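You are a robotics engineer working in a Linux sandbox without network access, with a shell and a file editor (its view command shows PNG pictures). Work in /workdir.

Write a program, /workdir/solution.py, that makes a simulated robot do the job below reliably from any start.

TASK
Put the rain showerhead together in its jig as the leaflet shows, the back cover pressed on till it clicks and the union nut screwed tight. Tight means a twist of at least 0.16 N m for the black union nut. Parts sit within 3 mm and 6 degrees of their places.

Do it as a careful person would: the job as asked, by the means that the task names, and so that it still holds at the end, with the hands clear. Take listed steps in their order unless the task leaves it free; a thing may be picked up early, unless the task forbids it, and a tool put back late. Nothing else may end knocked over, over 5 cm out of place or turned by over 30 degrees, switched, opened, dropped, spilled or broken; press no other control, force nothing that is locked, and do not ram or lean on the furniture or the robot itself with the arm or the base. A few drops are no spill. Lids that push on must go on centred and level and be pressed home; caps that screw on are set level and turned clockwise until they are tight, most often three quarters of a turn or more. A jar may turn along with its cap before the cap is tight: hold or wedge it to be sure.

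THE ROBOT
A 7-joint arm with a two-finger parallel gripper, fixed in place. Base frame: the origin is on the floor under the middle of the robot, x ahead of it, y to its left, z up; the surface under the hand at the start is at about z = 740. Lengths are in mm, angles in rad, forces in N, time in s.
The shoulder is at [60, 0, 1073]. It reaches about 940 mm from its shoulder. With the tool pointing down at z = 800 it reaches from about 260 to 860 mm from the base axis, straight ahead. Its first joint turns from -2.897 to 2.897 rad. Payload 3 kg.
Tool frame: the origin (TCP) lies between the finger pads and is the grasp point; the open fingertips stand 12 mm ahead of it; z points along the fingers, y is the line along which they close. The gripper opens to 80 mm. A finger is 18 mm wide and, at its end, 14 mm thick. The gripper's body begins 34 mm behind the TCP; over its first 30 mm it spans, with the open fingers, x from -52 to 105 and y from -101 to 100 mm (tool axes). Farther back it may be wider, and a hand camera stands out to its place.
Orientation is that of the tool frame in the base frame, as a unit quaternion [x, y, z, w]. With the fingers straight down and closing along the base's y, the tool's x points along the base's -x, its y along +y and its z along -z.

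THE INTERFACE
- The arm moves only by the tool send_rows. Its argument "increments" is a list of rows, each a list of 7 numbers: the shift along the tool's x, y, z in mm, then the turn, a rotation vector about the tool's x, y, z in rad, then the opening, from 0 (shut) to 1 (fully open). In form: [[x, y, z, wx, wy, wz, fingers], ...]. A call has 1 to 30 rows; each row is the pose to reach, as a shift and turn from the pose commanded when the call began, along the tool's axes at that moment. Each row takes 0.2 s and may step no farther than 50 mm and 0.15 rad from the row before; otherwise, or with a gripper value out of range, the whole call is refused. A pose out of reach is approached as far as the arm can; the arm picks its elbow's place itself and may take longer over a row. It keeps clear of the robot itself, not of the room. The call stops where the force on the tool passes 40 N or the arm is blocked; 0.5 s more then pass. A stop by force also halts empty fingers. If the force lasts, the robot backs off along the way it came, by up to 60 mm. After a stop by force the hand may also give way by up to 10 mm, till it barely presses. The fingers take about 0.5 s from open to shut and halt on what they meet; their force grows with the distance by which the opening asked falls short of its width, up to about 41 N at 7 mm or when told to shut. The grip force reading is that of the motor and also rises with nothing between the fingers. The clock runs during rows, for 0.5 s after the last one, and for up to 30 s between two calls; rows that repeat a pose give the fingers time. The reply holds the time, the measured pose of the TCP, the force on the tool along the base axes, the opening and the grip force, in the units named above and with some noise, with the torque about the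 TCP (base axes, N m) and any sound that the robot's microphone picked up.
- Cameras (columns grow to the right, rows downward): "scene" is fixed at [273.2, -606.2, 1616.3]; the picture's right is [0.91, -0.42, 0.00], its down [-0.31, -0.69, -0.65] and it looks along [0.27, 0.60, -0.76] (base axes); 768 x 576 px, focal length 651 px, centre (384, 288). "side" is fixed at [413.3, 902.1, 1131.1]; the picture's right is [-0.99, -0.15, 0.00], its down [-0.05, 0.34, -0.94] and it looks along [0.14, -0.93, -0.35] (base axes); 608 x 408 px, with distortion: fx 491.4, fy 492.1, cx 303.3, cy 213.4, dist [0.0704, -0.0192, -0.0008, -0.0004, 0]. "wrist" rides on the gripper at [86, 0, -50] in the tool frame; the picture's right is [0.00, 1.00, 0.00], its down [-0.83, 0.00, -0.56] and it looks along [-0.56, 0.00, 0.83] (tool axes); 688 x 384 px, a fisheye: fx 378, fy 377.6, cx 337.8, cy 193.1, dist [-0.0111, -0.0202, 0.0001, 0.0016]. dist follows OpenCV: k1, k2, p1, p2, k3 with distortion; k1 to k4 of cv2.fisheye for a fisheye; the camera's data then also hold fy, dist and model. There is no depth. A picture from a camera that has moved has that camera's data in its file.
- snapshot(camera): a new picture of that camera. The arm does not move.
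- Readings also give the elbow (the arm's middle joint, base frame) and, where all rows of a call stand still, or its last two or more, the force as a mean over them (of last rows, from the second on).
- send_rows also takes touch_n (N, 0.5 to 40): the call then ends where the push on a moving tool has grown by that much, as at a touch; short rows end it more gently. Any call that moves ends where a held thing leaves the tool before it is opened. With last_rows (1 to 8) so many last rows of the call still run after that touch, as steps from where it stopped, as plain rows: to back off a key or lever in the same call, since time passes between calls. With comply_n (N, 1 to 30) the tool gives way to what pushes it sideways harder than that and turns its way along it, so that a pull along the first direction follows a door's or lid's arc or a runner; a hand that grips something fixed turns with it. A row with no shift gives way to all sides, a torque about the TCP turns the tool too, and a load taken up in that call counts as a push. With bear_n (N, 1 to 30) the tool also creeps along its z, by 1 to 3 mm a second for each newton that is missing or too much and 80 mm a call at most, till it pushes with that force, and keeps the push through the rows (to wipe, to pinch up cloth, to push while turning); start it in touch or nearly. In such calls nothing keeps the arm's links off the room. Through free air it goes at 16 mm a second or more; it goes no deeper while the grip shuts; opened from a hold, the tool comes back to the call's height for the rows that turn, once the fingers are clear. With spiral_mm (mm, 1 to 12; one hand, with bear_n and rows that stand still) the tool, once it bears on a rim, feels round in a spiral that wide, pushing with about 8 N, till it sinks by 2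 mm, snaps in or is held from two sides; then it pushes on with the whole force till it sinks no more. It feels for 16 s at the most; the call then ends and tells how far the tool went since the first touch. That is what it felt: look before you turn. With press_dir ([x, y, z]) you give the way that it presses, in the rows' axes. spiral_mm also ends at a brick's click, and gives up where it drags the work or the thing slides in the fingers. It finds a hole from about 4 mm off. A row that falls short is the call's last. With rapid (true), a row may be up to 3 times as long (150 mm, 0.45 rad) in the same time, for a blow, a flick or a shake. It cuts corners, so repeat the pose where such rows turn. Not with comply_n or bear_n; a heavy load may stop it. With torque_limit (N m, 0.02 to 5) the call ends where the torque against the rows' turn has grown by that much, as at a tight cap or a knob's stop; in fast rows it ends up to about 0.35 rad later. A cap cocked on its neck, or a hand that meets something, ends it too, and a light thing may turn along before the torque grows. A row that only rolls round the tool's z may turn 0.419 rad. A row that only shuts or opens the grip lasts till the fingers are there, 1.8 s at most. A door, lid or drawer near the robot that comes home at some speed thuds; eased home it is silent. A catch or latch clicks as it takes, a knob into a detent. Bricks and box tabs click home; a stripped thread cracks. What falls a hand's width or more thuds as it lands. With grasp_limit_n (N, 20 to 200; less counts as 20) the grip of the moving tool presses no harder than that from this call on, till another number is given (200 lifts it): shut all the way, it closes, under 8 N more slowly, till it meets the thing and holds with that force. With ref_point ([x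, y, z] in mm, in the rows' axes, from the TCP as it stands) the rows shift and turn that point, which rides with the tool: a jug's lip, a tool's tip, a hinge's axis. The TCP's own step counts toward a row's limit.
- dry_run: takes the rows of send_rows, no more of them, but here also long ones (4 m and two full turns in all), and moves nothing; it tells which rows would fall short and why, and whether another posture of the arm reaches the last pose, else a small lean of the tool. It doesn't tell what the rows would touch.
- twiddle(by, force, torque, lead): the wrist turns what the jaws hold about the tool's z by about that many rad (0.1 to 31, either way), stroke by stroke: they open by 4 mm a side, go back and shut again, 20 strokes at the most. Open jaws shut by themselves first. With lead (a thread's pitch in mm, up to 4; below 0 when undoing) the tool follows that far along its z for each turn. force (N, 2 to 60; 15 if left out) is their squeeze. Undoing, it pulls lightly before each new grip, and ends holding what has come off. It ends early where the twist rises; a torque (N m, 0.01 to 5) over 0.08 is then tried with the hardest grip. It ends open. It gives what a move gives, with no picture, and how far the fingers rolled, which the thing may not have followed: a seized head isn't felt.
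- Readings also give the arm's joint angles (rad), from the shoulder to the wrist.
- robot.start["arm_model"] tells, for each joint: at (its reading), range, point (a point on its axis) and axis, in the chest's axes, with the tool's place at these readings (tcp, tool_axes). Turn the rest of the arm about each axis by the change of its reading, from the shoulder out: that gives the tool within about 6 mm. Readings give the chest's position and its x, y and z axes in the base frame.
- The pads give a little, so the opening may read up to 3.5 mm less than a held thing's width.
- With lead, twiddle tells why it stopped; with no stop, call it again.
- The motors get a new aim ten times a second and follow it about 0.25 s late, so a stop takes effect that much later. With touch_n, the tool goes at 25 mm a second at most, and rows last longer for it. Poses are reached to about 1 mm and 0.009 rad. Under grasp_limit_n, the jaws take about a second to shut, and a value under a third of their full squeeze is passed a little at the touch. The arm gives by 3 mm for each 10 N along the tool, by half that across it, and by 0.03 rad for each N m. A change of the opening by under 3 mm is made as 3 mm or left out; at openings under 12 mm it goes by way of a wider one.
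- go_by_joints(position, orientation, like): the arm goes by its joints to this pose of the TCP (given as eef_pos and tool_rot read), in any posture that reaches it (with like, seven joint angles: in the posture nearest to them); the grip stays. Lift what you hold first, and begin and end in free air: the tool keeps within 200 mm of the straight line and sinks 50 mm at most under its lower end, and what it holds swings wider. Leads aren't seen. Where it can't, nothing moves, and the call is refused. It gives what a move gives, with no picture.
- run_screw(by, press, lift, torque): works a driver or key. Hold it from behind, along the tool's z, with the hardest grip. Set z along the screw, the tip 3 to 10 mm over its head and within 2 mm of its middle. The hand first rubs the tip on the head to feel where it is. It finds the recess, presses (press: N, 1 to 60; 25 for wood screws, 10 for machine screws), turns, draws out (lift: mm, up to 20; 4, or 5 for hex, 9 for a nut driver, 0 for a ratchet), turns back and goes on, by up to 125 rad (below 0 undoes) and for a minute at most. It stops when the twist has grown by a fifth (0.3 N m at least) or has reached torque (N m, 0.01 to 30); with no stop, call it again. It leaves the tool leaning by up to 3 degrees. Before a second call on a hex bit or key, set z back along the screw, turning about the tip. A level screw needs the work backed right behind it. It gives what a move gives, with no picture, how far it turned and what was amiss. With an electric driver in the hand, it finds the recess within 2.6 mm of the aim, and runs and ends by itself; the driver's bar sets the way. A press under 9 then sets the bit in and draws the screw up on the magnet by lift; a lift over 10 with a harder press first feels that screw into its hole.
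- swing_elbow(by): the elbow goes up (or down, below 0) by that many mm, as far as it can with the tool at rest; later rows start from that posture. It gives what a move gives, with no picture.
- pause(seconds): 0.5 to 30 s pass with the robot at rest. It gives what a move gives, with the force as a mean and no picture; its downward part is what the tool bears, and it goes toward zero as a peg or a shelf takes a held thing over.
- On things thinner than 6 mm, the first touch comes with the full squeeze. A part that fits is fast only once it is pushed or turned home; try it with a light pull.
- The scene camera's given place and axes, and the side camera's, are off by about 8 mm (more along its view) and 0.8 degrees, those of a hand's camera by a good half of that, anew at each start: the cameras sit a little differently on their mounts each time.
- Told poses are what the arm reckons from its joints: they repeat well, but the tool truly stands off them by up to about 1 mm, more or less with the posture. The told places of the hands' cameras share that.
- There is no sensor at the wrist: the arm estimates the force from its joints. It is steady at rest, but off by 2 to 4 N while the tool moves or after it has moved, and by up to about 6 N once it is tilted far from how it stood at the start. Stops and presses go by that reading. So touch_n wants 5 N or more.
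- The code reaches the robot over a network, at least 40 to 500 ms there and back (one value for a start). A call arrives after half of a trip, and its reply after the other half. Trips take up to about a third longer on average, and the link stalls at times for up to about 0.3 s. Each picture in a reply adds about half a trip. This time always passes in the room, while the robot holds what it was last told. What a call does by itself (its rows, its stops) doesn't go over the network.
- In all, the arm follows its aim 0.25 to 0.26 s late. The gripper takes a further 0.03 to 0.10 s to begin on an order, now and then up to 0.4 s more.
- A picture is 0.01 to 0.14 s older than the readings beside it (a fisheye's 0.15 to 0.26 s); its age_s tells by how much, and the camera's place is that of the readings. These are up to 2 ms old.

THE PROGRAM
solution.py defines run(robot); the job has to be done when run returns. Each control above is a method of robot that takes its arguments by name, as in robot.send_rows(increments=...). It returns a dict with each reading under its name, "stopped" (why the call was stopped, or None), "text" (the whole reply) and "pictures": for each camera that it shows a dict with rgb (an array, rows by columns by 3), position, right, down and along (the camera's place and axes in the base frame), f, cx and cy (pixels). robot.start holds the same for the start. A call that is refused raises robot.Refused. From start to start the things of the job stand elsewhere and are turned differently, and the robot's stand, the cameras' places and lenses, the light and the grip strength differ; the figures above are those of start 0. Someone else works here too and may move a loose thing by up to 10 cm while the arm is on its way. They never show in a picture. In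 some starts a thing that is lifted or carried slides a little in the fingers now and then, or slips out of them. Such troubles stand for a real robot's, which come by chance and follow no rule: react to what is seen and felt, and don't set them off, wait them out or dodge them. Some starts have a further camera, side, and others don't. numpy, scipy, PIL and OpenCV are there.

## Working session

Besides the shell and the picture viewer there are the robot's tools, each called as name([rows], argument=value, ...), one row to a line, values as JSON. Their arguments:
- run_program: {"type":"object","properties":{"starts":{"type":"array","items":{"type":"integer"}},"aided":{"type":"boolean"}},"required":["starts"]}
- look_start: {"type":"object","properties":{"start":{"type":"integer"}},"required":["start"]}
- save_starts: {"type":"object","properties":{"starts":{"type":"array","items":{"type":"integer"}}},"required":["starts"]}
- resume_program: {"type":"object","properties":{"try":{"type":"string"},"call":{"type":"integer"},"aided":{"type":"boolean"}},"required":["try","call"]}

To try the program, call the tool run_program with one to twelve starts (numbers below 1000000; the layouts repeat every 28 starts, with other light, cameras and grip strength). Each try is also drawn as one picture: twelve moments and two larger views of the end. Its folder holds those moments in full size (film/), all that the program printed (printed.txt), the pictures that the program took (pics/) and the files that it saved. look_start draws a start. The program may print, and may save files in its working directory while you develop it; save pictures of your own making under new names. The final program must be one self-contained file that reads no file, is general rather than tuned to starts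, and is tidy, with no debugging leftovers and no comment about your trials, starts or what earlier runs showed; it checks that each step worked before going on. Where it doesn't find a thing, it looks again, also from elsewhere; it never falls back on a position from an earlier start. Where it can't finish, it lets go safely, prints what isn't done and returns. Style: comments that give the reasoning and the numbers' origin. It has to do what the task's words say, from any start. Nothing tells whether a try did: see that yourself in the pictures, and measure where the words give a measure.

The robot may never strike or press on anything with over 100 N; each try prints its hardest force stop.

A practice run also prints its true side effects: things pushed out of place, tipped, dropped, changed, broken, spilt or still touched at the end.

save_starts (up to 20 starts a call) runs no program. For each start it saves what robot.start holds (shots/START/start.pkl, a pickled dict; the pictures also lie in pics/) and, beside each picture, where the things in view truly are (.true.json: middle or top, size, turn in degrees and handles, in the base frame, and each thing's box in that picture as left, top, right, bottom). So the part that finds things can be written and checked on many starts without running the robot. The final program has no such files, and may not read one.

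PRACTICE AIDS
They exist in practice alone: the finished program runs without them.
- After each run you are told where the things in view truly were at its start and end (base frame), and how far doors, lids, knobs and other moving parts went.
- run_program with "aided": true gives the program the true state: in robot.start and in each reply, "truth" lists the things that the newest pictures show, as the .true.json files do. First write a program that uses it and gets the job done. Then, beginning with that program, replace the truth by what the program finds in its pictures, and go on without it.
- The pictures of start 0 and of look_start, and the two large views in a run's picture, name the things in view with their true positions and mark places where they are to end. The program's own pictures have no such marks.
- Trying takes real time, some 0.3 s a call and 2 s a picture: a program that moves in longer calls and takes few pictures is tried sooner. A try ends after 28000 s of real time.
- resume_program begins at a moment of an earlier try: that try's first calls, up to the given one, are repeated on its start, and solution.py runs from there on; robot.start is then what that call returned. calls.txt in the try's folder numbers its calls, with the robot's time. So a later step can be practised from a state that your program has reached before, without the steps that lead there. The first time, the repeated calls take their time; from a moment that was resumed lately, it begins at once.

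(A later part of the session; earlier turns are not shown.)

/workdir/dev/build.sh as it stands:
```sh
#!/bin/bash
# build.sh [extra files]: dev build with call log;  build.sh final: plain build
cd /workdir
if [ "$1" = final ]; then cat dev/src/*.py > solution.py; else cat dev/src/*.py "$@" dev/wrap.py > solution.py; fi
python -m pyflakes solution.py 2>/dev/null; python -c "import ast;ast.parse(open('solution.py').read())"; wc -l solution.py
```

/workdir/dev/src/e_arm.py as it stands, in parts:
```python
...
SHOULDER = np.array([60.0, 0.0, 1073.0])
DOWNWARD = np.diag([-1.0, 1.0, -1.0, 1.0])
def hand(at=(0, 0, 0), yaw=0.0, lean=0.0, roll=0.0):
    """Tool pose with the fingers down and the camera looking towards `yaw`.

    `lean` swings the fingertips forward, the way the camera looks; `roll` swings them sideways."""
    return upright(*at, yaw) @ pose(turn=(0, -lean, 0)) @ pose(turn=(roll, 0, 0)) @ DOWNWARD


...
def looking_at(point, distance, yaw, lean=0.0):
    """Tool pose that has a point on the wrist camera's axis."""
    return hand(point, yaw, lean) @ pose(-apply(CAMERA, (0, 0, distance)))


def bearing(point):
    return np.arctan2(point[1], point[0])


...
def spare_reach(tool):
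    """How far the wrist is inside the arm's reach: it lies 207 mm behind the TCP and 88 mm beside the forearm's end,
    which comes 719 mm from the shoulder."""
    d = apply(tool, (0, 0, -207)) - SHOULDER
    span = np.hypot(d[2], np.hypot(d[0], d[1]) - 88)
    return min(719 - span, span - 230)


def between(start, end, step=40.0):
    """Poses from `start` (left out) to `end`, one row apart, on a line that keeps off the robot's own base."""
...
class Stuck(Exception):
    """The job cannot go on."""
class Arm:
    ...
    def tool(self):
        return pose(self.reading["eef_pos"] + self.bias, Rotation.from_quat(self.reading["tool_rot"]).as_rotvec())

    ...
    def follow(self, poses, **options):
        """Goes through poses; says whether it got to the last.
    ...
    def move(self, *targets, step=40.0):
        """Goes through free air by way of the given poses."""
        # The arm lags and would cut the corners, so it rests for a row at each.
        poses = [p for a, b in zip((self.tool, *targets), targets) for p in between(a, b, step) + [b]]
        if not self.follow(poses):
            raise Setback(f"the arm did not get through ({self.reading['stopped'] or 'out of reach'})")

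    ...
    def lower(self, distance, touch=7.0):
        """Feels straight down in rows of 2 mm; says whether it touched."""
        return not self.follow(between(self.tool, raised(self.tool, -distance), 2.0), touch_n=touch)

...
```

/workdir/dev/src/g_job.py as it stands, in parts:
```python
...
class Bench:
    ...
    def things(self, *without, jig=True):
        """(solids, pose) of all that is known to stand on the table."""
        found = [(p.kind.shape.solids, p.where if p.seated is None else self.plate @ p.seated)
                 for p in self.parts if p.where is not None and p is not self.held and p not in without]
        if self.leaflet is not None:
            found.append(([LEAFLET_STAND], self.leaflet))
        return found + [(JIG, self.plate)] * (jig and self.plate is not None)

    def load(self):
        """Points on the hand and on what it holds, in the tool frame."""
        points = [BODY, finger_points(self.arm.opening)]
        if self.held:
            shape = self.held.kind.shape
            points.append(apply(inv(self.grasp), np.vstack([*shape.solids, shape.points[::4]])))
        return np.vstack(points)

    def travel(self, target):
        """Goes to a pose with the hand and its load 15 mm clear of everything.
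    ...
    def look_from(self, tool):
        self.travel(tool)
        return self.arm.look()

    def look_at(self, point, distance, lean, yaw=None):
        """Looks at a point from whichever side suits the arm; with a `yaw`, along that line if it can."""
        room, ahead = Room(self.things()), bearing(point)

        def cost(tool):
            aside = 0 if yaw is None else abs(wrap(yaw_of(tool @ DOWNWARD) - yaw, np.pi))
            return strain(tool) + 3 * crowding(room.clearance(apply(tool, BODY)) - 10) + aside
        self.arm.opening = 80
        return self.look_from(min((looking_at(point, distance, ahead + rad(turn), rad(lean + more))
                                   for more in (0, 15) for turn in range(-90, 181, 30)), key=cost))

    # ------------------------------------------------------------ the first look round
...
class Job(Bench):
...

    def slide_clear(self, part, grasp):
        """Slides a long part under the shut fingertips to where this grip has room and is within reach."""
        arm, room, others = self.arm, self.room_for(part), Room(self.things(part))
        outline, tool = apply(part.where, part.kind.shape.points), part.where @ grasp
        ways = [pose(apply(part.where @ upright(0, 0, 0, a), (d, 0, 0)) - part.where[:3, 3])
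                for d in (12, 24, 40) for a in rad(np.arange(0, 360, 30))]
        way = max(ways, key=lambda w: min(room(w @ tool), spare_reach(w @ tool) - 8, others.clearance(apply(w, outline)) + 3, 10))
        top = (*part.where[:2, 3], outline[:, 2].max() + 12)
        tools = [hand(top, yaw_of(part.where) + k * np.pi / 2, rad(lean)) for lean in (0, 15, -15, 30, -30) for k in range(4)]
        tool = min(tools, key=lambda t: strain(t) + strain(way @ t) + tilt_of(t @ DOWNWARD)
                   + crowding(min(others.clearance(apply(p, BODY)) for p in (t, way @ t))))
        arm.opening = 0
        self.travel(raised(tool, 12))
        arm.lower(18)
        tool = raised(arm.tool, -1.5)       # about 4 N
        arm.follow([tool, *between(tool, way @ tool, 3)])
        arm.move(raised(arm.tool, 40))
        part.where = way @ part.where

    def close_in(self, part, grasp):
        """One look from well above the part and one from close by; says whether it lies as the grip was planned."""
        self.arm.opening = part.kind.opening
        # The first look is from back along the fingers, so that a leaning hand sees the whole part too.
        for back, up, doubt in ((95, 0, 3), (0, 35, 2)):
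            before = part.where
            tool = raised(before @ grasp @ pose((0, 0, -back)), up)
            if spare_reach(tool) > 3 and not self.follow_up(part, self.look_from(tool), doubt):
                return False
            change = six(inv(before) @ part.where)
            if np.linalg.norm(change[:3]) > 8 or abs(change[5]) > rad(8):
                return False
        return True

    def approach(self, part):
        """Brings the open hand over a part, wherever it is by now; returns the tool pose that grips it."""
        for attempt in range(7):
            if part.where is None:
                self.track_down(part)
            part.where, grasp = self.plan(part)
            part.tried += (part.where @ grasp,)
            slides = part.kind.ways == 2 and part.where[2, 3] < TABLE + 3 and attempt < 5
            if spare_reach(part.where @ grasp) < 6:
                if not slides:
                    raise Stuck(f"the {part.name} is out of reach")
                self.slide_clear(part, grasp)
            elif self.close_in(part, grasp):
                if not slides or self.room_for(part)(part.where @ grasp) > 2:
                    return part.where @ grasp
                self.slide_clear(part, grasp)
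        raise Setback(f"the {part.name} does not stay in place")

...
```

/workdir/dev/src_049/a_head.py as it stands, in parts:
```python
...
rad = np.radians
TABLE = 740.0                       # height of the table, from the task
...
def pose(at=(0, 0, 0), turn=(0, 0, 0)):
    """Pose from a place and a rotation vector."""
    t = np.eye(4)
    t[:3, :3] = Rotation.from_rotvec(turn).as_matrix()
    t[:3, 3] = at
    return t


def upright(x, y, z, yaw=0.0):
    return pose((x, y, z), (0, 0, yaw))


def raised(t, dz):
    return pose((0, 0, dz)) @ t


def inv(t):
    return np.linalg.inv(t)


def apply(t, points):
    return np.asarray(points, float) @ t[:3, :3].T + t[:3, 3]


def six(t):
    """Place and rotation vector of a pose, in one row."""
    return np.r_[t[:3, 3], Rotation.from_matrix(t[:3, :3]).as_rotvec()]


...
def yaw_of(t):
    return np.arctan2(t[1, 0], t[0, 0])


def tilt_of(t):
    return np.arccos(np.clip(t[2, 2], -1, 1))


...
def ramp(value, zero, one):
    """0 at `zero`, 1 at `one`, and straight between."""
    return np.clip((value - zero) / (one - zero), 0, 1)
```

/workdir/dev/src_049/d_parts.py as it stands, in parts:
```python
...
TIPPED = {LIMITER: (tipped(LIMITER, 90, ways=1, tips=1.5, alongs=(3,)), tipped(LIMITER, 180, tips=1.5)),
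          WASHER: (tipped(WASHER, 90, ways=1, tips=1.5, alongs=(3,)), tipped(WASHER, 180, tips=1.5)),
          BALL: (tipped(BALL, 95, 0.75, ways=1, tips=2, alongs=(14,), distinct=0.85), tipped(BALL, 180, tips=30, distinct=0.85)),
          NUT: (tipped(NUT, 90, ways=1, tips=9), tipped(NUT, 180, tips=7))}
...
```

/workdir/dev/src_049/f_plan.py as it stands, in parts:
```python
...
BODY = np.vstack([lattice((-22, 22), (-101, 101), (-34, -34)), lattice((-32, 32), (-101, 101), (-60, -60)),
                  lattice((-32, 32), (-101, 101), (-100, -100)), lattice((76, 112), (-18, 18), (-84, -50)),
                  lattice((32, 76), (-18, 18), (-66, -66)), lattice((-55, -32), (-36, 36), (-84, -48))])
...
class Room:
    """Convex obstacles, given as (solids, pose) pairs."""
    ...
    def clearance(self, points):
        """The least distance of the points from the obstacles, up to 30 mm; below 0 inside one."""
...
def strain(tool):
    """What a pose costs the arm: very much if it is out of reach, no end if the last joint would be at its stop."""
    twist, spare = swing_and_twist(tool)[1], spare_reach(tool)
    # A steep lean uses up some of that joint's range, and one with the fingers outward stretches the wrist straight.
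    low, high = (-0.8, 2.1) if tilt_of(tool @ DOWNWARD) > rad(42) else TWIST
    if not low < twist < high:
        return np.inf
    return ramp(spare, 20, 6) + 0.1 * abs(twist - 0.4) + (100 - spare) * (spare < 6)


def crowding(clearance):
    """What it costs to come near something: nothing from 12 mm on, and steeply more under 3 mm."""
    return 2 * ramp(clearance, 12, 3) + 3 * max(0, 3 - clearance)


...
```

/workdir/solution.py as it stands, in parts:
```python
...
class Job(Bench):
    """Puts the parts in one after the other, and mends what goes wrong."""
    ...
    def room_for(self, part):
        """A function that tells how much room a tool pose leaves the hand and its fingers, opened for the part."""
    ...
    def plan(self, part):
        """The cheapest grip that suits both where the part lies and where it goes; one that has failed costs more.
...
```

View /workdir/runs/057_start79/film.png

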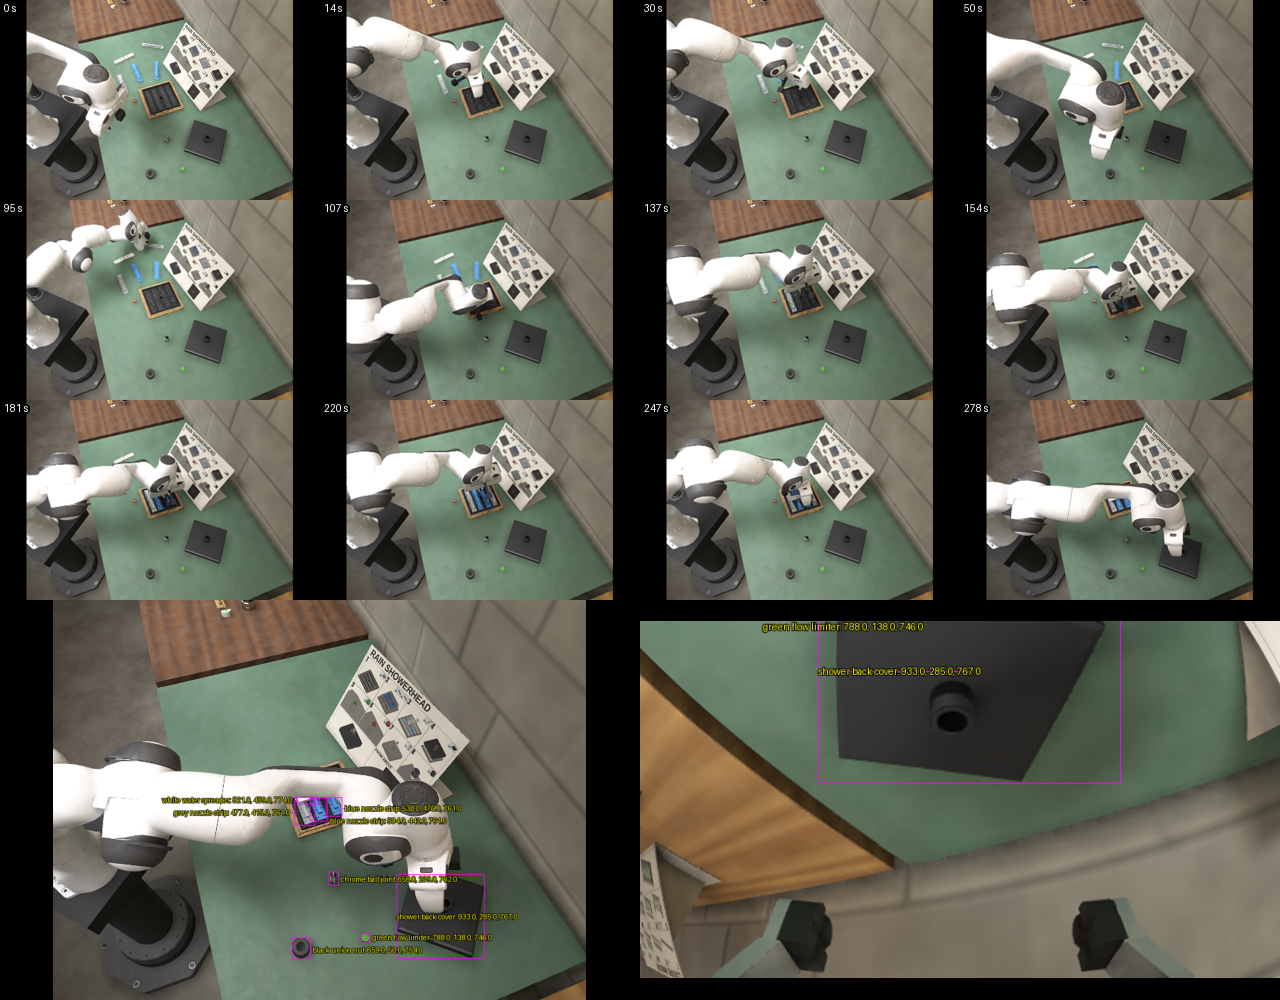

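```bash
cd /workdir/runs; ls 057_start80/pics | grep png | tail -32 | tr '\n' ' '; echo; tail -22 057_start79/calls.txt | tr '\n' ';'; ls 057_start79/pics | grep png | tail -8; ls ../dev; cat ../dev/mkx.sh; cat ../dev/x6.py | head -50
```

```text
124_wrist.png 133_wrist.png 139_wrist.png 143_wrist.png 145_wrist.png 153_wrist.png 162_wrist.png 164_wrist.png 166_wrist.png 177_wrist.png 179_wrist.png 183_wrist.png 185_wrist.png 187_wrist.png 197_wrist.png 205_wrist.png 224_wrist.png 226_wrist.png 234_wrist.png 240_wrist.png 247_wrist.png 249_wrist.png 257_wrist.png 263_wrist.png 270_wrist.png 272_wrist.png 278_wrist.png 284_wrist.png 287_wrist.png 289_wrist.png 296_wrist.png 304_wrist.png 
113 239.1 s send_rows;114 241.3 s send_rows;115 241.3 s snapshot;116 242.6 s send_rows;117 244.9 s send_rows;118 246.7 s send_rows;119 248.3 s send_rows;120 250.2 s send_rows;121 250.3 s snapshot;122 254.7 s send_rows;123 254.7 s snapshot;124 256.9 s send_rows;125 257.1 s snapshot;126 261.9 s send_rows;127 264.5 s send_rows;128 264.6 s snapshot;129 267.6 s send_rows;130 267.6 s snapshot;131 272.4 s send_rows;132 274.4 s send_rows;133 274.5 s snapshot;134 277.9 s send_rows;130_wrist.png
139_wrist.png
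146_wrist.png
148_wrist.png
150_wrist.png
154_wrist.png
156_wrist.png
159_wrist.png
D.pkl
a.png
b.png
base.py
build.sh
cal1.py
cal2.py
cam.py
dim_ball.png
dim_blue.png
dim_cover.png
dim_green.png
dim_grey.png
dim_nut.png
dim_red.png
dim_white.png
e1.py
e2.py
e3.py
e4.py
ends_056.png
final_056.py
lib.py
log.sh
m0.jpg
m1.jpg
m2.jpg
m3.jpg
m4.jpg
mkx.sh
mont.py
mount_24.npy
mount_8.npy
o.png
o1.txt
o2.txt
out.txt
plate_24.npy
plate_8.npy
rep.py
sect.py
sh.sh
sheet.py
src
src_027
src_049
t1.py
t10.py
t11.py
t12.py
t13.py
t14.py
t15.py
t16.py
t17.py
t18.py
t19.py
t2.py
t20.py
t21.py
t22.py
t23.py
t24.py
t25.py
t26.py
t3.py
t4.py
t5.py
t6.py
t7.py
t8.py
t9.py
tr.sh
wrap.py
x1.py
x2.py
x24.npy
x3.py
x4.py
x5.py
x6.py
x7.py
x_survey.py
#!/bin/bash
# mkx.sh file "python config"
cd /workdir/dev; (cat $1; echo; echo "$2") > /tmp/x.py; ./build.sh /tmp/x.py

def run(robot):
    job = restore(robot, RUN, CALL); arm = job.arm
    PREP(job)
    try:
        job.attempt(job.tighten_nut); job.attempt(job.press_cover)
    except Stuck as reason:
        print(f"Stopping: {reason}.")
    POST(job)
    job.withdraw()
    print(job.undone())
PREP = POST = lambda j: None
def overtwist(j):
    for lim in (0.6, 0.9, 1.3, 2):
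        print(lim, j.turn_nut(0, 1, 0.025, lim), j.arm.heard)
def undo(j):
    arm = j.arm
    tool = hand(apply(j.plate, (0, 0, NUT_TOP - 7)), bearing(j.plate[:2, 3]) + 1)
    arm.grip(54); arm.move(raised(tool, arm.tool[2, 3] - tool[2, 3])); arm.settle(tool); arm.clasp()
    out = [arm.reading['moment'][2]]
    for k in range(24):
        arm.send([np.r_[0, 0, 0, 0, 0, -0.03]] * 2); out.append(arm.reading['moment'][2])
    print('undo', out); arm.grip(54)
```

```bash
cd /workdir && python - <<'E'
from PIL import Image, ImageDraw
n=[226,234,240,249,257,263]
M=Image.new('RGB',(3*460,2*384))
for i,k in enumerate(n):
    t=Image.open(f'runs/057_start80/pics/{k}_wrist.png').convert('RGB').crop((110,0,570,384))
    ImageDraw.Draw(t).text((4,4),str(k),fill='white')
    M.paste(t,((i%3)*460,(i//3)*384))
M.save('dev/neck_80.png')
E
cat dev/wrap.py; python - <<'E'
import pickle,glob
s=pickle.load(open(sorted(glob.glob('/workdir/shots/*/start.pkl'))[0],'rb'))
import pprint; pprint.pprint(s['arm_model'],width=160,compact=True)
E
```

```text
# ======== development only: records every call so that a try can be replayed offline
import pickle as _pk, time as _t, traceback as _tb, sys as _sys
_DEV = None
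def _note(*a):
    print(*a, file=_DEV, flush=True)
def _d6(t):
    s = six(t); return '[' + ' '.join(f'{v:.1f}' for v in np.r_[s[:3], np.degrees(s[3:])]) + ']'
class _Log:
    def __init__(s, robot):
        s.r = robot; s.start = robot.start; s.Refused = robot.Refused; s.n = 0; s.truth = []
        s.f = None if getattr(robot, 'replay', False) is True else open('log.pkl', 'wb')
        s.put('start', {}, robot.start)
    def put(s, name, kw, r):
        if r.get('truth') and name != 'send_rows': s.truth = r['truth']
        if s.f is None: return
        r2 = dict(r)
        if r.get('pictures'):
            r2['pictures'] = {c: {k: v for k, v in p.items() if k != 'rgb'} for c, p in r['pictures'].items()}
        _pk.dump((name, kw, r2), s.f); s.f.flush()
    def __getattr__(s, name):
        def call(**kw):
            r = getattr(s.r, name)(**kw); s.n += 1; s.put(name, kw, r)
            if name == 'send_rows':
                f = _sys._getframe(2); who = []
                while f and len(who) < 4:
                    if f.f_code.co_name not in ('follow', 'w', '<listcomp>'): who.append(f.f_code.co_name)
                    f = f.f_back
                opt = {k: v for k, v in kw.items() if k != 'increments'}
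                _note(f"   {s.n} t={r['time']:.0f} {'<'.join(who[:3])} n={len(kw['increments'])} {opt or ''} p={r['eef_pos']} F={r['ft_force']} Mz={r['moment'][2]} w={r['grip_width']}/{r['grip_force']}",
                      r.get('heard', ''), ('STOP ' + r['stopped'][:90]) if r['stopped'] else '', 'OUT OF REACH' * ('out of reach' in r['text']))
            return r
        return call
_fit = fit
_FITS = []; _SUP = []
def fit(view, shape, guess, spread, *more):
    w, s = _fit(view, shape, guess, spread, *more)
    who = _sys._getframe(1).f_code.co_name
    if who == '<genexpr>' and _sys._getframe(2).f_code.co_name == 'check_grip': who = 'check_grip'
    _SUP.append(round(float(s), 2)); _FITS.append((LOG.n, who, view, shape, guess, w, s))
    if getattr(LOG.r, 'replay', False) is not True: del _FITS[:]
    if who not in ('<genexpr>', '<listcomp>', 'find', 'plate_in', 'examine', 'clues', 'find_leaflet'):
        t = ''
        if LOG.truth and who != 'measure_head':
            c = apply(w, (0, 0, max(q[:, 2].max() for q in shape.solids) / 2)) if shape.solids else w[:3, 3]
            b = min(LOG.truth, key=lambda u: np.linalg.norm(u['centre'] - c))
            t = f"est {c.round(1).tolist()} true {b['name'].split()[0]} {b['centre']} {b['yaw']} {b['tilt']} {b['foot_top_z']}"
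        _note(f'  {LOG.n} FIT {who} s={s:.2f} d={_d6(inv(guess) @ w)} {t}')
    return w, s
def _wrap(name):
    f = getattr(Job, name)
    def w(self, *a, **k):
        _note(f'{LOG.n} {name}', *[p.name for p in a if isinstance(p, Part)])
        if LOG.f is not None:
            st = dict(plate=self.plate, leaflet=self.leaflet, grasp=self.grasp, held=self.held and self.held.name,
                      arm={k: v for k, v in vars(self.arm).items() if k in ('mount', 'bias', 'opening', 'heard', 'seats')},
                      parts={p.name: {k: v for k, v in vars(p).items() if k in ('where', 'seated', 'seat', 'trail')} for p in self.parts}, places=self.places,
                      kinds={p.name: 0 if p.kind is p.proper else 1 + TIPPED[p.proper].index(p.kind) for p in self.parts})
            with open('states.pkl', 'ab') as sf: _pk.dump((LOG.n, name, st), sf)
        if name == 'examine': del _SUP[:]
        try: r = f(self, *a, **k)
        except Setback as e:
            _note(f'{LOG.n} SETBACK in {name}: {e}'); raise
        if name == 'plan': _note('   plan: part', _d6(r[0]), 'grasp', _d6(r[1] @ DOWNWARD), 'twist %.2f reach %.0f' % (swing_and_twist(r[0] @ r[1])[1], spare_reach(r[0] @ r[1])))
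        if name == 'examine':
            p = a[0]; b = [u for u in LOG.truth if p.name.split()[0] in u['name']]
            _note('   ->', r, r and (_d6(p.where), 'proper' if p.kind is p.proper else ('side', 'head')[TIPPED[p.proper].index(p.kind)]), [(u['centre'], u['yaw'], u['tilt']) for u in b], 'best', sorted(_SUP)[::-1][:4])
        if name == 'clues': _note('   ->', [_d6(c) for c in r])
        if name == 'feel': _note('   ->', round(r, 1))
        if name == 'inspect' and a[0].seated is not None: _note('   seated', _d6(a[0].seated))
        if name == 'find_plate': _note('   mount', _d6(self.arm.mount), 'plate', _d6(self.plate))
        return r
    setattr(Job, name, w)
for _n in ('find_plate', 'find_all', 'plan', 'take', 'put', 'inspect', 'tighten_nut', 'recover', 'slide_clear', 'set_down', 'track_down', 'examine', 'clues', 'feel'):
    if hasattr(Job, _n): _wrap(_n)
def restore(robot, run, call):
    job = Job(robot); best = first = None
    with open(f'/workdir/runs/{run}/states.pkl', 'rb') as sf:
        try:
            while 1:
                n, name, st = _pk.load(sf)
                if n <= call: best = st
                if name == 'take' and first is None: first = st
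        except EOFError: pass
    job.plate, job.leaflet, job.grasp = best['plate'], best['leaflet'], best['grasp']; job.taken = job.grasp
    vars(job.arm).update(best['arm'])
    for p in job.parts:
        vars(p).update(best['parts'][p.name])
        if p.name == best['held']: job.held = p
        if best.get('kinds', {}).get(p.name): p.kind = TIPPED[p.proper][best['kinds'][p.name] - 1]
    job.places = best.get('places') or [u['where'][:2, 3] for u in first['parts'].values() if u['where'] is not None]
    return job
_run = run
def run(robot):
    global LOG, _DEV
    _DEV = open('dev.txt', 'w')
    LOG = _Log(robot)
    try: _run(LOG)
    except Exception:
        _note(_tb.format_exc()); print(_tb.format_exc().splitlines()[-1])
_tint = tint_in_neck
def tint_in_neck(*a):
    t = _tint(*a); _note(f'  {LOG.n} TINT {t:.2f}'); return t
{'at': [0.75189, -0.26634, 0.01012, 2.48727, 0.00279, 0.92031, 0.75992],
 'axis': [[0.0, 0.0, 1.0], [-0.683, 0.7304, 0.0], [-0.1922, -0.1798, 0.9647], [-0.6901, 0.7237, -0.0027], [0.5772, 0.5482, -0.6053], [-0.6889, 0.7249, -0.0004],
          [0.0005, 0.0, -1.0]],
 'point': [[60.0, 0.0, 0.0], [60.0, 0.0, 0.0], [-0.7, -56.8, 304.9], [56.8, -1.8, 326.6], [314.5, 243.3, 159.8], [314.5, 243.3, 159.8], [378.3, 303.9, 52.9]],
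 'range': [[-2.86234, 2.86234], [-1.72788, 1.72788], [-2.86234, 2.86234], [0.10472, 3.03687], [-2.86234, 2.86234], [-0.57596, 3.12414], [-3.64774, 2.07694]],
 'slides': [False, False, False, False, False, False, False],
 'tcp': [378.4, 303.9, -47.1],
 'tool_axes': [[-1.0, -0.0001, -0.0005], [-0.0001, 1.0, 0.0], [0.0005, 0.0, -1.0]]}
```

View /workdir/dev/neck_80.png

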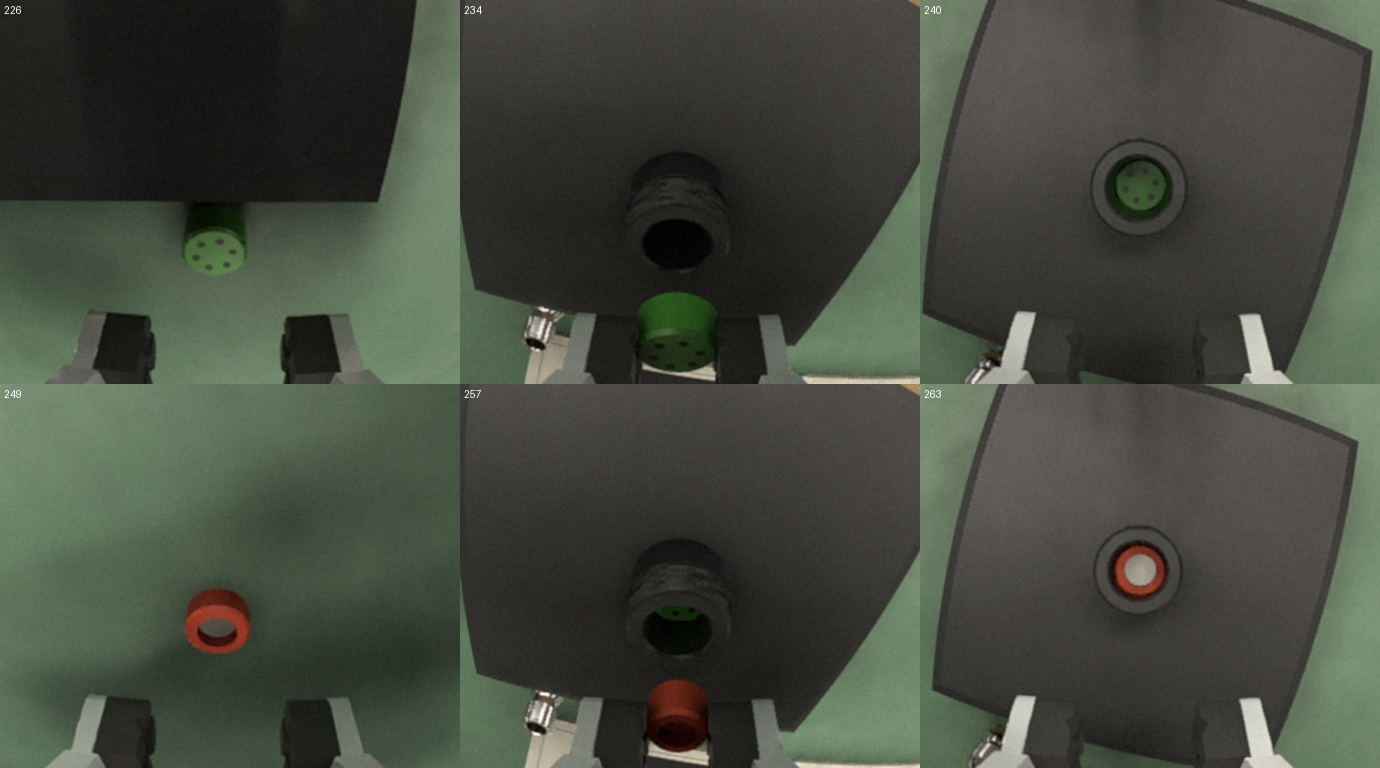

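```bash
cd /workdir/dev && cat > /tmp/x.py <<'E'

def exact(tool):
    d = apply(tool, (0, 0, -207)) - SHOULDER
    along = d @ tool[:3, 2]
    return 719 - np.hypot(along, np.sqrt(d @ d - along ** 2) - 88)
def run(robot):
    arm = Arm(robot)
    arm.move(hand((600, 0, 1000), 0))
    first = True
    for tw in (0, np.pi):
        if tw: arm.move(hand((600, 0, 1000), 1.5)); arm.move(hand((600, 0, 1000), 3))
        for lean in (0, 12, 24, 36, 48, 60):
            lo, hi = 780, 1040
            for _ in range(7):
                r = (lo + hi) / 2
                t = hand((r, 0, 765), tw, rad(lean) * (-1 if tw else 1))
                rep = robot.dry_run(increments=[[*map(float, six(inv(arm.tool) @ t)), 1.0]])
                ok = 'short' not in rep['text'] or 'no row' in rep['text'].lower()
                if first and _ < 3: print(r, rep['text'][:400])
                lo, hi = (r, hi) if ok else (lo, r)
            first = False
            t = hand((lo, 0, 765), tw, rad(lean) * (-1 if tw else 1))
            print(round(tw), lean, round(lo), 'code %.0f exact %.0f' % (spare_reach(t), exact(t)))
E
./build.sh /tmp/x.py
python - <<'E'
import glob,json,pickle,numpy as np,collections
R=collections.defaultdict(list)
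for d in sorted(glob.glob('/workdir/shots/*')):
    seen=set()
    for f in glob.glob(d+'/pics/*.true.json'):
        j=json.load(open(f)); j=j if isinstance(j,list) else j.get('things',j)
        for u in j:
            c=u.get('centre') or u.get('middle')
            if c is None: continue
            k=(u['name'],tuple(c))
            if k in seen: continue
            seen.add(k); R[u['name']].append(round(np.hypot(c[0]-60,c[1])))
for k,v in R.items(): print(k,len(v),sorted(v)[::-1][:12])
E
```

```text
1696 solution.py
grey nozzle strip 56 [867, 845, 833, 802, 784, 784, 783, 777, 772, 772, 760, 742]
blue nozzle strip 56 [862, 800, 776, 760, 734, 734, 725, 723, 722, 719, 716, 714]
white water spreader 28 [833, 822, 789, 784, 746, 739, 731, 719, 711, 709, 703, 687]
green flow limiter 28 [840, 741, 734, 724, 712, 684, 657, 628, 614, 604, 601, 592]
red strainer washer 28 [772, 765, 764, 749, 741, 736, 663, 658, 652, 651, 635, 619]
chrome ball joint 28 [881, 791, 782, 759, 729, 726, 712, 705, 666, 654, 651, 644]
shower back cover 28 [879, 870, 869, 863, 852, 848, 847, 845, 835, 825, 818, 807]
black union nut 28 [804, 791, 728, 699, 662, 660, 653, 617, 601, 599, 597, 595]
shower face plate 18 [652, 651, 651, 618, 616, 601, 601, 601, 593, 591, 591, 591]
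showerhead leaflet 1 [869]
```

run_program(starts=[0], aided=true)

```text
start 0: the program ran to its end; ended at 34 s after 87 calls; force stops 0; side effects: none; picture: runs/058_start0/film.png
truly, at the start (base frame, mm): grey nozzle strip middle [481.0, 259.0, 747.0], turned 135.0 degrees; blue nozzle strip middle [610.0, 227.0, 747.0], turned -98.0 degrees; blue nozzle strip middle [485.0, 82.0, 747.0], turned -116.0 degrees; grey nozzle strip middle [711.0, 229.0, 747.0], turned 105.0 degrees; white water spreader middle [499.0, 400.0, 745.0], turned 99.0 degrees; green flow limiter middle [417.0, -190.0, 746.0], turned 107.0 degrees; red strainer washer middle [698.0, -163.0, 745.0], turned 150.0 degrees; chrome ball joint middle [472.0, -70.0, 762.0], turned -150.0 degrees; shower back cover middle [624.0, -354.0, 766.0], turned -97.0 degrees; black union nut middle [637.0, -145.0, 754.0], turned 134.0 degrees
truly, at the end (base frame, mm): grey nozzle strip middle [481.0, 259.0, 747.0], turned 135.0 degrees; blue nozzle strip middle [610.0, 227.0, 747.0], turned -98.0 degrees; blue nozzle strip middle [485.0, 82.0, 747.0], turned -116.0 degrees; grey nozzle strip middle [711.0, 229.0, 747.0], turned 105.0 degrees; white water spreader middle [499.0, 400.0, 745.0], turned 99.0 degrees; green flow limiter middle [417.0, -190.0, 746.0], turned 107.0 degrees; red strainer washer middle [698.0, -163.0, 745.0], turned 150.0 degrees; chrome ball joint middle [472.0, -70.0, 762.0], turned -150.0 degrees; shower back cover middle [624.0, -354.0, 766.0], turned -97.0 degrees; black union nut middle [637.0, -145.0, 754.0], turned 134.0 degrees; shower face plate middle [643.0, 6.0, 764.0], turned -90.0 degrees; showerhead leaflet middle [945.0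, 130.0, 873.0], turned -89.0 degrees
910.0 would fall short: row 1 (row 1: the arm is stretched; short by 57.0 mm and 0.0 rad; no clear posture reaches the last pose from here)
845.0 every row is in reach
877.5 would fall short: row 1 (row 1: the arm is stretched; short by 20.0 mm and 0.0 rad; no clear posture reaches the last pose from here; it does with the tool turned by [0.0, -0.524, 0.0] rad about the base axes)
0 0 861 code -1 exact -1
0 12 900 code 2 exact -2
0 24 928 code 13 exact -1
0 36 949 code 26 exact -3
0 48 955 code 45 exact -2
0 60 947 code 67 exact -1
3 0 861 code -1 exact -1
3 12 900 code 2 exact -2
3 24 928 code 13 exact -1
3 36 947 code 28 exact -1
3 48 955 code 45 exact -2
3 60 947 code 67 exact -1
```

```bash
cd /workdir/dev && rm -rf src_057 && cp -r src src_057 && cp final_056.py ../solution.py && python - <<'E'
def sub(f,a,b):
    s=open(f).read(); assert s.count(a)==1,(f,a,s.count(a)); open(f,'w').write(s.replace(a,b))
sub('src/e_arm.py','''    """How far the wrist is inside the arm's reach: it lies 207 mm behind the TCP and 88 mm beside the forearm's end,
    which comes 719 mm from the shoulder."""
    d = apply(tool, (0, 0, -207)) - SHOULDER
    span = np.hypot(d[2], np.hypot(d[0], d[1]) - 88)
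''','''    """How far the forearm's end is inside its reach, which by the arm's model is 230 to 719 mm from the shoulder.

    It lies 207 mm behind the TCP and 88 mm beside the tool's axis, on the shoulder's side."""
    x, y, z = apply(inv(tool), SHOULDER)
    span = np.hypot(z + 207, np.hypot(x, y) - 88)
''')
E
cat > t27.py <<'E'
import glob,pickle,types,sys,numpy as np
def load(d):
    m=types.ModuleType('m'); sys.modules['m']=m
    exec(''.join(open(f).read() for f in sorted(glob.glob(d+'/*.py'))),m.__dict__); return m
old,new=load('src_057'),load('src')
class R: start={'grip_width':80.}
def job(m,st):
    j=m.Job(R); j.plate,j.leaflet=st['plate'],st['leaflet']
    for p in j.parts: vars(p).update(st['parts'][p.name])
    return j
done=set()
for d in sorted(glob.glob('/workdir/runs/0[345]*_start*/states.pkl'))[::-1]:
    lay=int(d.split('start')[1].split('/')[0])%28
    if lay in done: continue
    S=[]
    with open(d,'rb') as f:
        try:
            while 1: S.append(pickle.load(f))
        except Exception: pass
    if not S or S[0][1]!='find_plate': continue
    st=[s for n,name,s in S if name=='take']
    if not st: continue
    st=st[0]; done.add(lay)
    for i in range(10):
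        jo,jn=job(old,st),job(new,st); po,pn=jo.parts[i],jn.parts[i]
        if po.where is None or np.hypot(po.where[0,3]-60,po.where[1,3])<790: continue
        (wo,go),(wn,gn)=jo.plan(po),jn.plan(pn)
        f=lambda w,g:'%s spare %.0f room %.0f'%(np.degrees(new.six(g@new.DOWNWARD)[3:]).round().astype(int).tolist(),new.spare_reach(w@g),jn.room_for(pn)(w@g))
        print(lay,po.name,round(np.hypot(po.where[0,3]-60,po.where[1,3])),'| old',f(wo,go),'| new',f(wn,gn) if not np.allclose(wo@go,wn@gn) else 'same')
print(sorted(done))
E
python t27.py
```

```text
10 back cover 870 | old [0, -30, 0] spare 5 room 16 | new [-4, -30, -15] spare 11 room 16
9 back cover 820 | old [0, -12, 0] spare 20 room 20 | new same
6 grey strip 4 847 | old [-10, -6, -1] spare 11 room 17 | new same
5 union nut 790 | old [0, -6, 0] spare 29 room 18 | new same
4 back cover 845 | old [2, -18, 15] spare 12 room 18 | new [0, -24, 0] spare 22 room 18
3 ball joint 879 | old [0, 30, 0] spare 3 room 28 | new [0, 36, 0] spare 12 room 28
3 union nut 804 | old [0, -6, 0] spare 16 room 29 | new same
2 flow limiter 841 | old [0, -18, 0] spare 8 room 8 | new same
1 spreader 822 | old [0, -18, 0] spare -9 room 30 | new same
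1 back cover 791 | old [0, -6, 0] spare 30 room 22 | new same
27 back cover 866 | old [6, -23, 30] spare 5 room 18 | new [8, -29, 29] spare 16 room 13
21 back cover 880 | old [-4, -30, -15] spare -0 room 16 | new [9, 35, -29] spare 11 room 14
20 spreader 791 | old [0, 0, 0] spare 39 room 30 | new same
20 back cover 803 | old [1, -6, 15] spare 17 room 22 | new same
16 back cover 837 | old [0, -18, 0] spare 19 room 18 | new same
26 blue strip 3 863 | old [-14, -12, -1] spare 3 room 27 | new [-14, -18, -2] spare 6 room 25
25 back cover 809 | old [0, -6, 0] spare 13 room 22 | new same
24 back cover 853 | old [-3, -24, -15] spare 13 room 18 | new same
23 grey strip 4 864 | old [10, -18, 2] spare 3 room 30 | new [10, -24, 2] spare 8 room 21
23 back cover 848 | old [2, -18, 15] spare 8 room 18 | new [0, -24, 0] spare 19 room 18
22 grey strip 4 802 | old [0, -6, 0] spare 23 room 30 | new same
22 back cover 827 | old [0, -12, 0] spare 12 room 20 | new same
19 grey strip 4 833 | old [-14, 0, 0] spare 7 room 12 | new same
19 ball joint 792 | old [0, -6, 0] spare 30 room 22 | new same
18 back cover 846 | old [0, -18, 0] spare 10 room 18 | new [0, -24, 0] spare 24 room 18
17 spreader 835 | old [0, -6, 0] spare 18 room 30 | new same
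17 back cover 804 | old [0, -6, 0] spare 18 room 22 | new same
15 blue strip 3 798 | old [-5, 0, 0] spare 23 room 10 | new same
15 back cover 868 | old [0, -24, 0] spare 2 room 18 | new [0, -30, 0] spare 13 room 16
12 back cover 792 | old [0, -6, 0] spare 28 room 22 | new same
[0, 1, 2, 3, 4, 5, 6, 7, 8, 9, 10, 11, 12, 13, 14, 15, 16, 17, 18, 19, 20, 21, 22, 23, 24, 25, 26, 27]
```

```bash
cd /workdir/dev && python - <<'E'
def sub(f,a,b):
    s=open(f).read(); assert s.count(a)==1,(f,a,s.count(a)); open(f,'w').write(s.replace(a,b))
s=open('src/g_job.py').read()
a=s.index('    def slide_clear(self'); b=s.index('    def close_in(self')
s=s[:a]+'''    def way_out(self, part, grasp):
        """The shortest free shift of a part over the table that gives this grip room and brings it within reach."""
        room, others = self.room_for(part), Room(self.things(part))
        outline, tool = apply(part.where, part.kind.shape.points), part.where @ grasp

        def merit(way):
            length = np.linalg.norm(way)
            swept = np.vstack([outline + way * d / length for d in np.arange(length, 10, -18)])     # no part is thinner
            return min(room(pose(way) @ tool), spare_reach(pose(way) @ tool) - 8, others.clearance(swept) + 3, 10)
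        return max((upright(0, 0, 0, yaw_of(part.where) + a)[:3, 0] * (d + max(0, -spare_reach(tool)))
                    for d in (12, 24, 40) for a in rad(np.arange(0, 360, 30))), key=merit)

    def slide_clear(self, part, grasp):
        """Slides a large part under the shut fingertips. They press on the line of its way, so that it hardly turns."""
        arm, everything, way = self.arm, Room(self.things()), self.way_out(part, grasp)
        centre = part.where[:3, 3]
        if part is self.cover:      # round the edge of its flat top
            tops = [(x, y, 24.2) for x in range(-68, 69, 34) for y in range(-68, 69, 34) if 68 in (abs(x), abs(y))]
        else:
            tops = [(x, 0, part.kind.shape.points[:, 2].max()) for x in range(-50, 51, 25)]
        yaws = [*(yaw_of(part.where) + np.arange(4) * np.pi / 2), bearing(centre), bearing(centre) + np.pi]

        def cost(tool):
            ends, lever = (tool, pose(way) @ tool), (tool[:3, 3] - centre) * (1, 1, 0)
            body = np.vstack([apply(end, BODY) for end in ends])
            # Pulling a part from ahead keeps it straight; pushing it from behind or aside does not.
            askew = np.linalg.norm(lever) - 0.8 * lever @ way / np.linalg.norm(way)
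            return sum(map(strain, ends)) + tilt_of(tool @ DOWNWARD) + askew / 20 \\
                + crowding(min(everything.clearance(body), body[:, 2].min() - TABLE))
        tool = min((hand(top + (0, 0, 12), yaw, rad(lean)) for top in apply(part.where, tops) for yaw in yaws
                    for lean in (0, 15, -15, 30, -30, -38)), key=cost)
        if spare_reach(tool) < 0:
            raise Stuck(f"the {part.name} is out of reach")
        arm.opening = 0
        self.travel(raised(tool, 14))
        arm.lower(20)
        tool = raised(arm.tool, -3 if part is self.cover else -1.5)     # about 7 and 4 N: well over the part's weight
        arm.follow([tool, *between(tool, pose(way) @ tool, 3)])
        arm.move(raised(arm.tool, 40))
        part.where = pose(way) @ part.where

'''+s[b:]
open('src/g_job.py','w').write(s)
sub('src/g_job.py','slides = part.kind.ways == 2 and part.where','slides = part.proper not in TIPPED and part.where')
sub('src/g_job.py','if spare_reach(part.where @ grasp) < 6:','if spare_reach(part.where @ grasp) < 3:')
sub('src/g_job.py','if spare_reach(tool) > 3 and not','if spare_reach(tool) > 0 and not')
sub('src/f_plan.py','return ramp(spare, 20, 6) + 0.1 * abs(twist - 0.4) + (100 - spare) * (spare < 6)','return ramp(spare, 17, 3) + 0.1 * abs(twist - 0.4) + (100 - spare) * (spare < 3)')
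sub('src/g_job.py','''        return self.look_from(min((looking_at(point, distance, ahead + rad(turn), rad(lean + more))
                                   for more in (0, 15) for turn in range(-90, 181, 30)), key=cost))
''','''        tool = min((looking_at(point, distance, ahead + rad(turn), rad(lean + more))
                    for more in (0, 15) for turn in range(-90, 181, 30)), key=cost)
        # What lies beyond reach still shows from a little nearer to the base.
        for _ in range(20):
            if spare_reach(tool) < 3 and np.hypot(*tool[:2, 3]) > 600:
                tool = pose((-10 * np.cos(ahead), -10 * np.sin(ahead), 0)) @ tool
        return self.look_from(tool)
''')
E
python t27.py | grep -v same; ./build.sh
```

```text
10 back cover 870 | old [0, -30, 0] spare 5 room 16 | new [-4, -30, -15] spare 11 room 16
5 union nut 790 | old [0, -6, 0] spare 29 room 18 | new [0, 0, 0] spare 10 room 17
3 ball joint 879 | old [0, 30, 0] spare 3 room 28 | new [0, 36, 0] spare 12 room 28
1 back cover 791 | old [0, -6, 0] spare 30 room 22 | new [0, 0, 0] spare 11 room 24
27 back cover 866 | old [6, -23, 30] spare 5 room 18 | new [8, -29, 29] spare 16 room 13
21 back cover 880 | old [-4, -30, -15] spare -0 room 16 | new [9, 35, -29] spare 11 room 14
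26 blue strip 3 863 | old [-14, -12, -1] spare 3 room 27 | new [-14, -18, -2] spare 6 room 25
23 back cover 848 | old [2, -18, 15] spare 8 room 18 | new [0, -24, 0] spare 19 room 18
22 grey strip 4 802 | old [0, -6, 0] spare 23 room 30 | new [0, 0, 0] spare 11 room 30
19 ball joint 792 | old [0, -6, 0] spare 30 room 22 | new [0, 0, 0] spare 11 room 17
15 back cover 868 | old [0, -24, 0] spare 2 room 18 | new [0, -30, 0] spare 13 room 16
12 back cover 792 | old [0, -6, 0] spare 28 room 22 | new [0, 0, 0] spare 10 room 24
[0, 1, 2, 3, 4, 5, 6, 7, 8, 9, 10, 11, 12, 13, 14, 15, 16, 17, 18, 19, 20, 21, 22, 23, 24, 25, 26, 27]
1701 solution.py
```

run_program(starts=[79], aided=true)

```text
start 79: the program ran to its end; ended at 641 s after 356 calls; force stops 0; side effects: none; picture: runs/059_start79/film.png
truly, at the start (base frame, mm): grey nozzle strip middle [261.0, 458.0, 747.0], turned -42.0 degrees; blue nozzle strip middle [405.0, 648.0, 747.0], turned -64.0 degrees; blue nozzle strip middle [298.0, 575.0, 747.0], turned -43.0 degrees; grey nozzle strip middle [281.0, 838.0, 747.0], turned 12.0 degrees; white water spreader middle [162.0, 646.0, 745.0], turned -31.0 degrees; green flow limiter middle [788.0, 138.0, 746.0], turned 61.0 degrees; red strainer washer middle [391.0, 380.0, 745.0], turned 47.0 degrees; chrome ball joint middle [658.0, 239.0, 762.0], turned -103.0 degrees; shower back cover middle [845.0, 321.0, 766.0], turned 95.0 degrees; black union nut middle [659.0, 50.0, 754.0], turned -95.0 degrees; shower face plate middle [521.0, 459.0, 764.0], turned -45.0 degrees
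truly, at the end (base frame, mm): grey nozzle strip middle [565.0, 503.0, 761.0], turned -45.0 degrees; blue nozzle strip middle [505.0, 442.0, 761.0], turned -45.0 degrees; blue nozzle strip middle [538.0, 476.0, 761.0], turned -45.0 degrees; grey nozzle strip middle [477.0, 414.0, 761.0], turned 135.0 degrees; white water spreader middle [521.0, 459.0, 774.0], turned -45.0 degrees; green flow limiter middle [521.0, 459.0, 792.0], turned 90.0 degrees; red strainer washer middle [521.0, 458.0, 803.0], turned 45.0 degrees; chrome ball joint middle [521.0, 459.0, 830.0], turned -89.0 degrees; shower back cover middle [521.0, 459.0, 788.0], turned 135.0 degrees; black union nut middle [521.0, 459.0, 817.0], turned -65.0 degrees; shower face plate middle [521.0, 459.0, 764.0], turned -45.0 degrees; showerhead leaflet middle [642.0, 679.0, 873.0], turned -35.0 degrees
The showerhead is together and its nut is tight.
```

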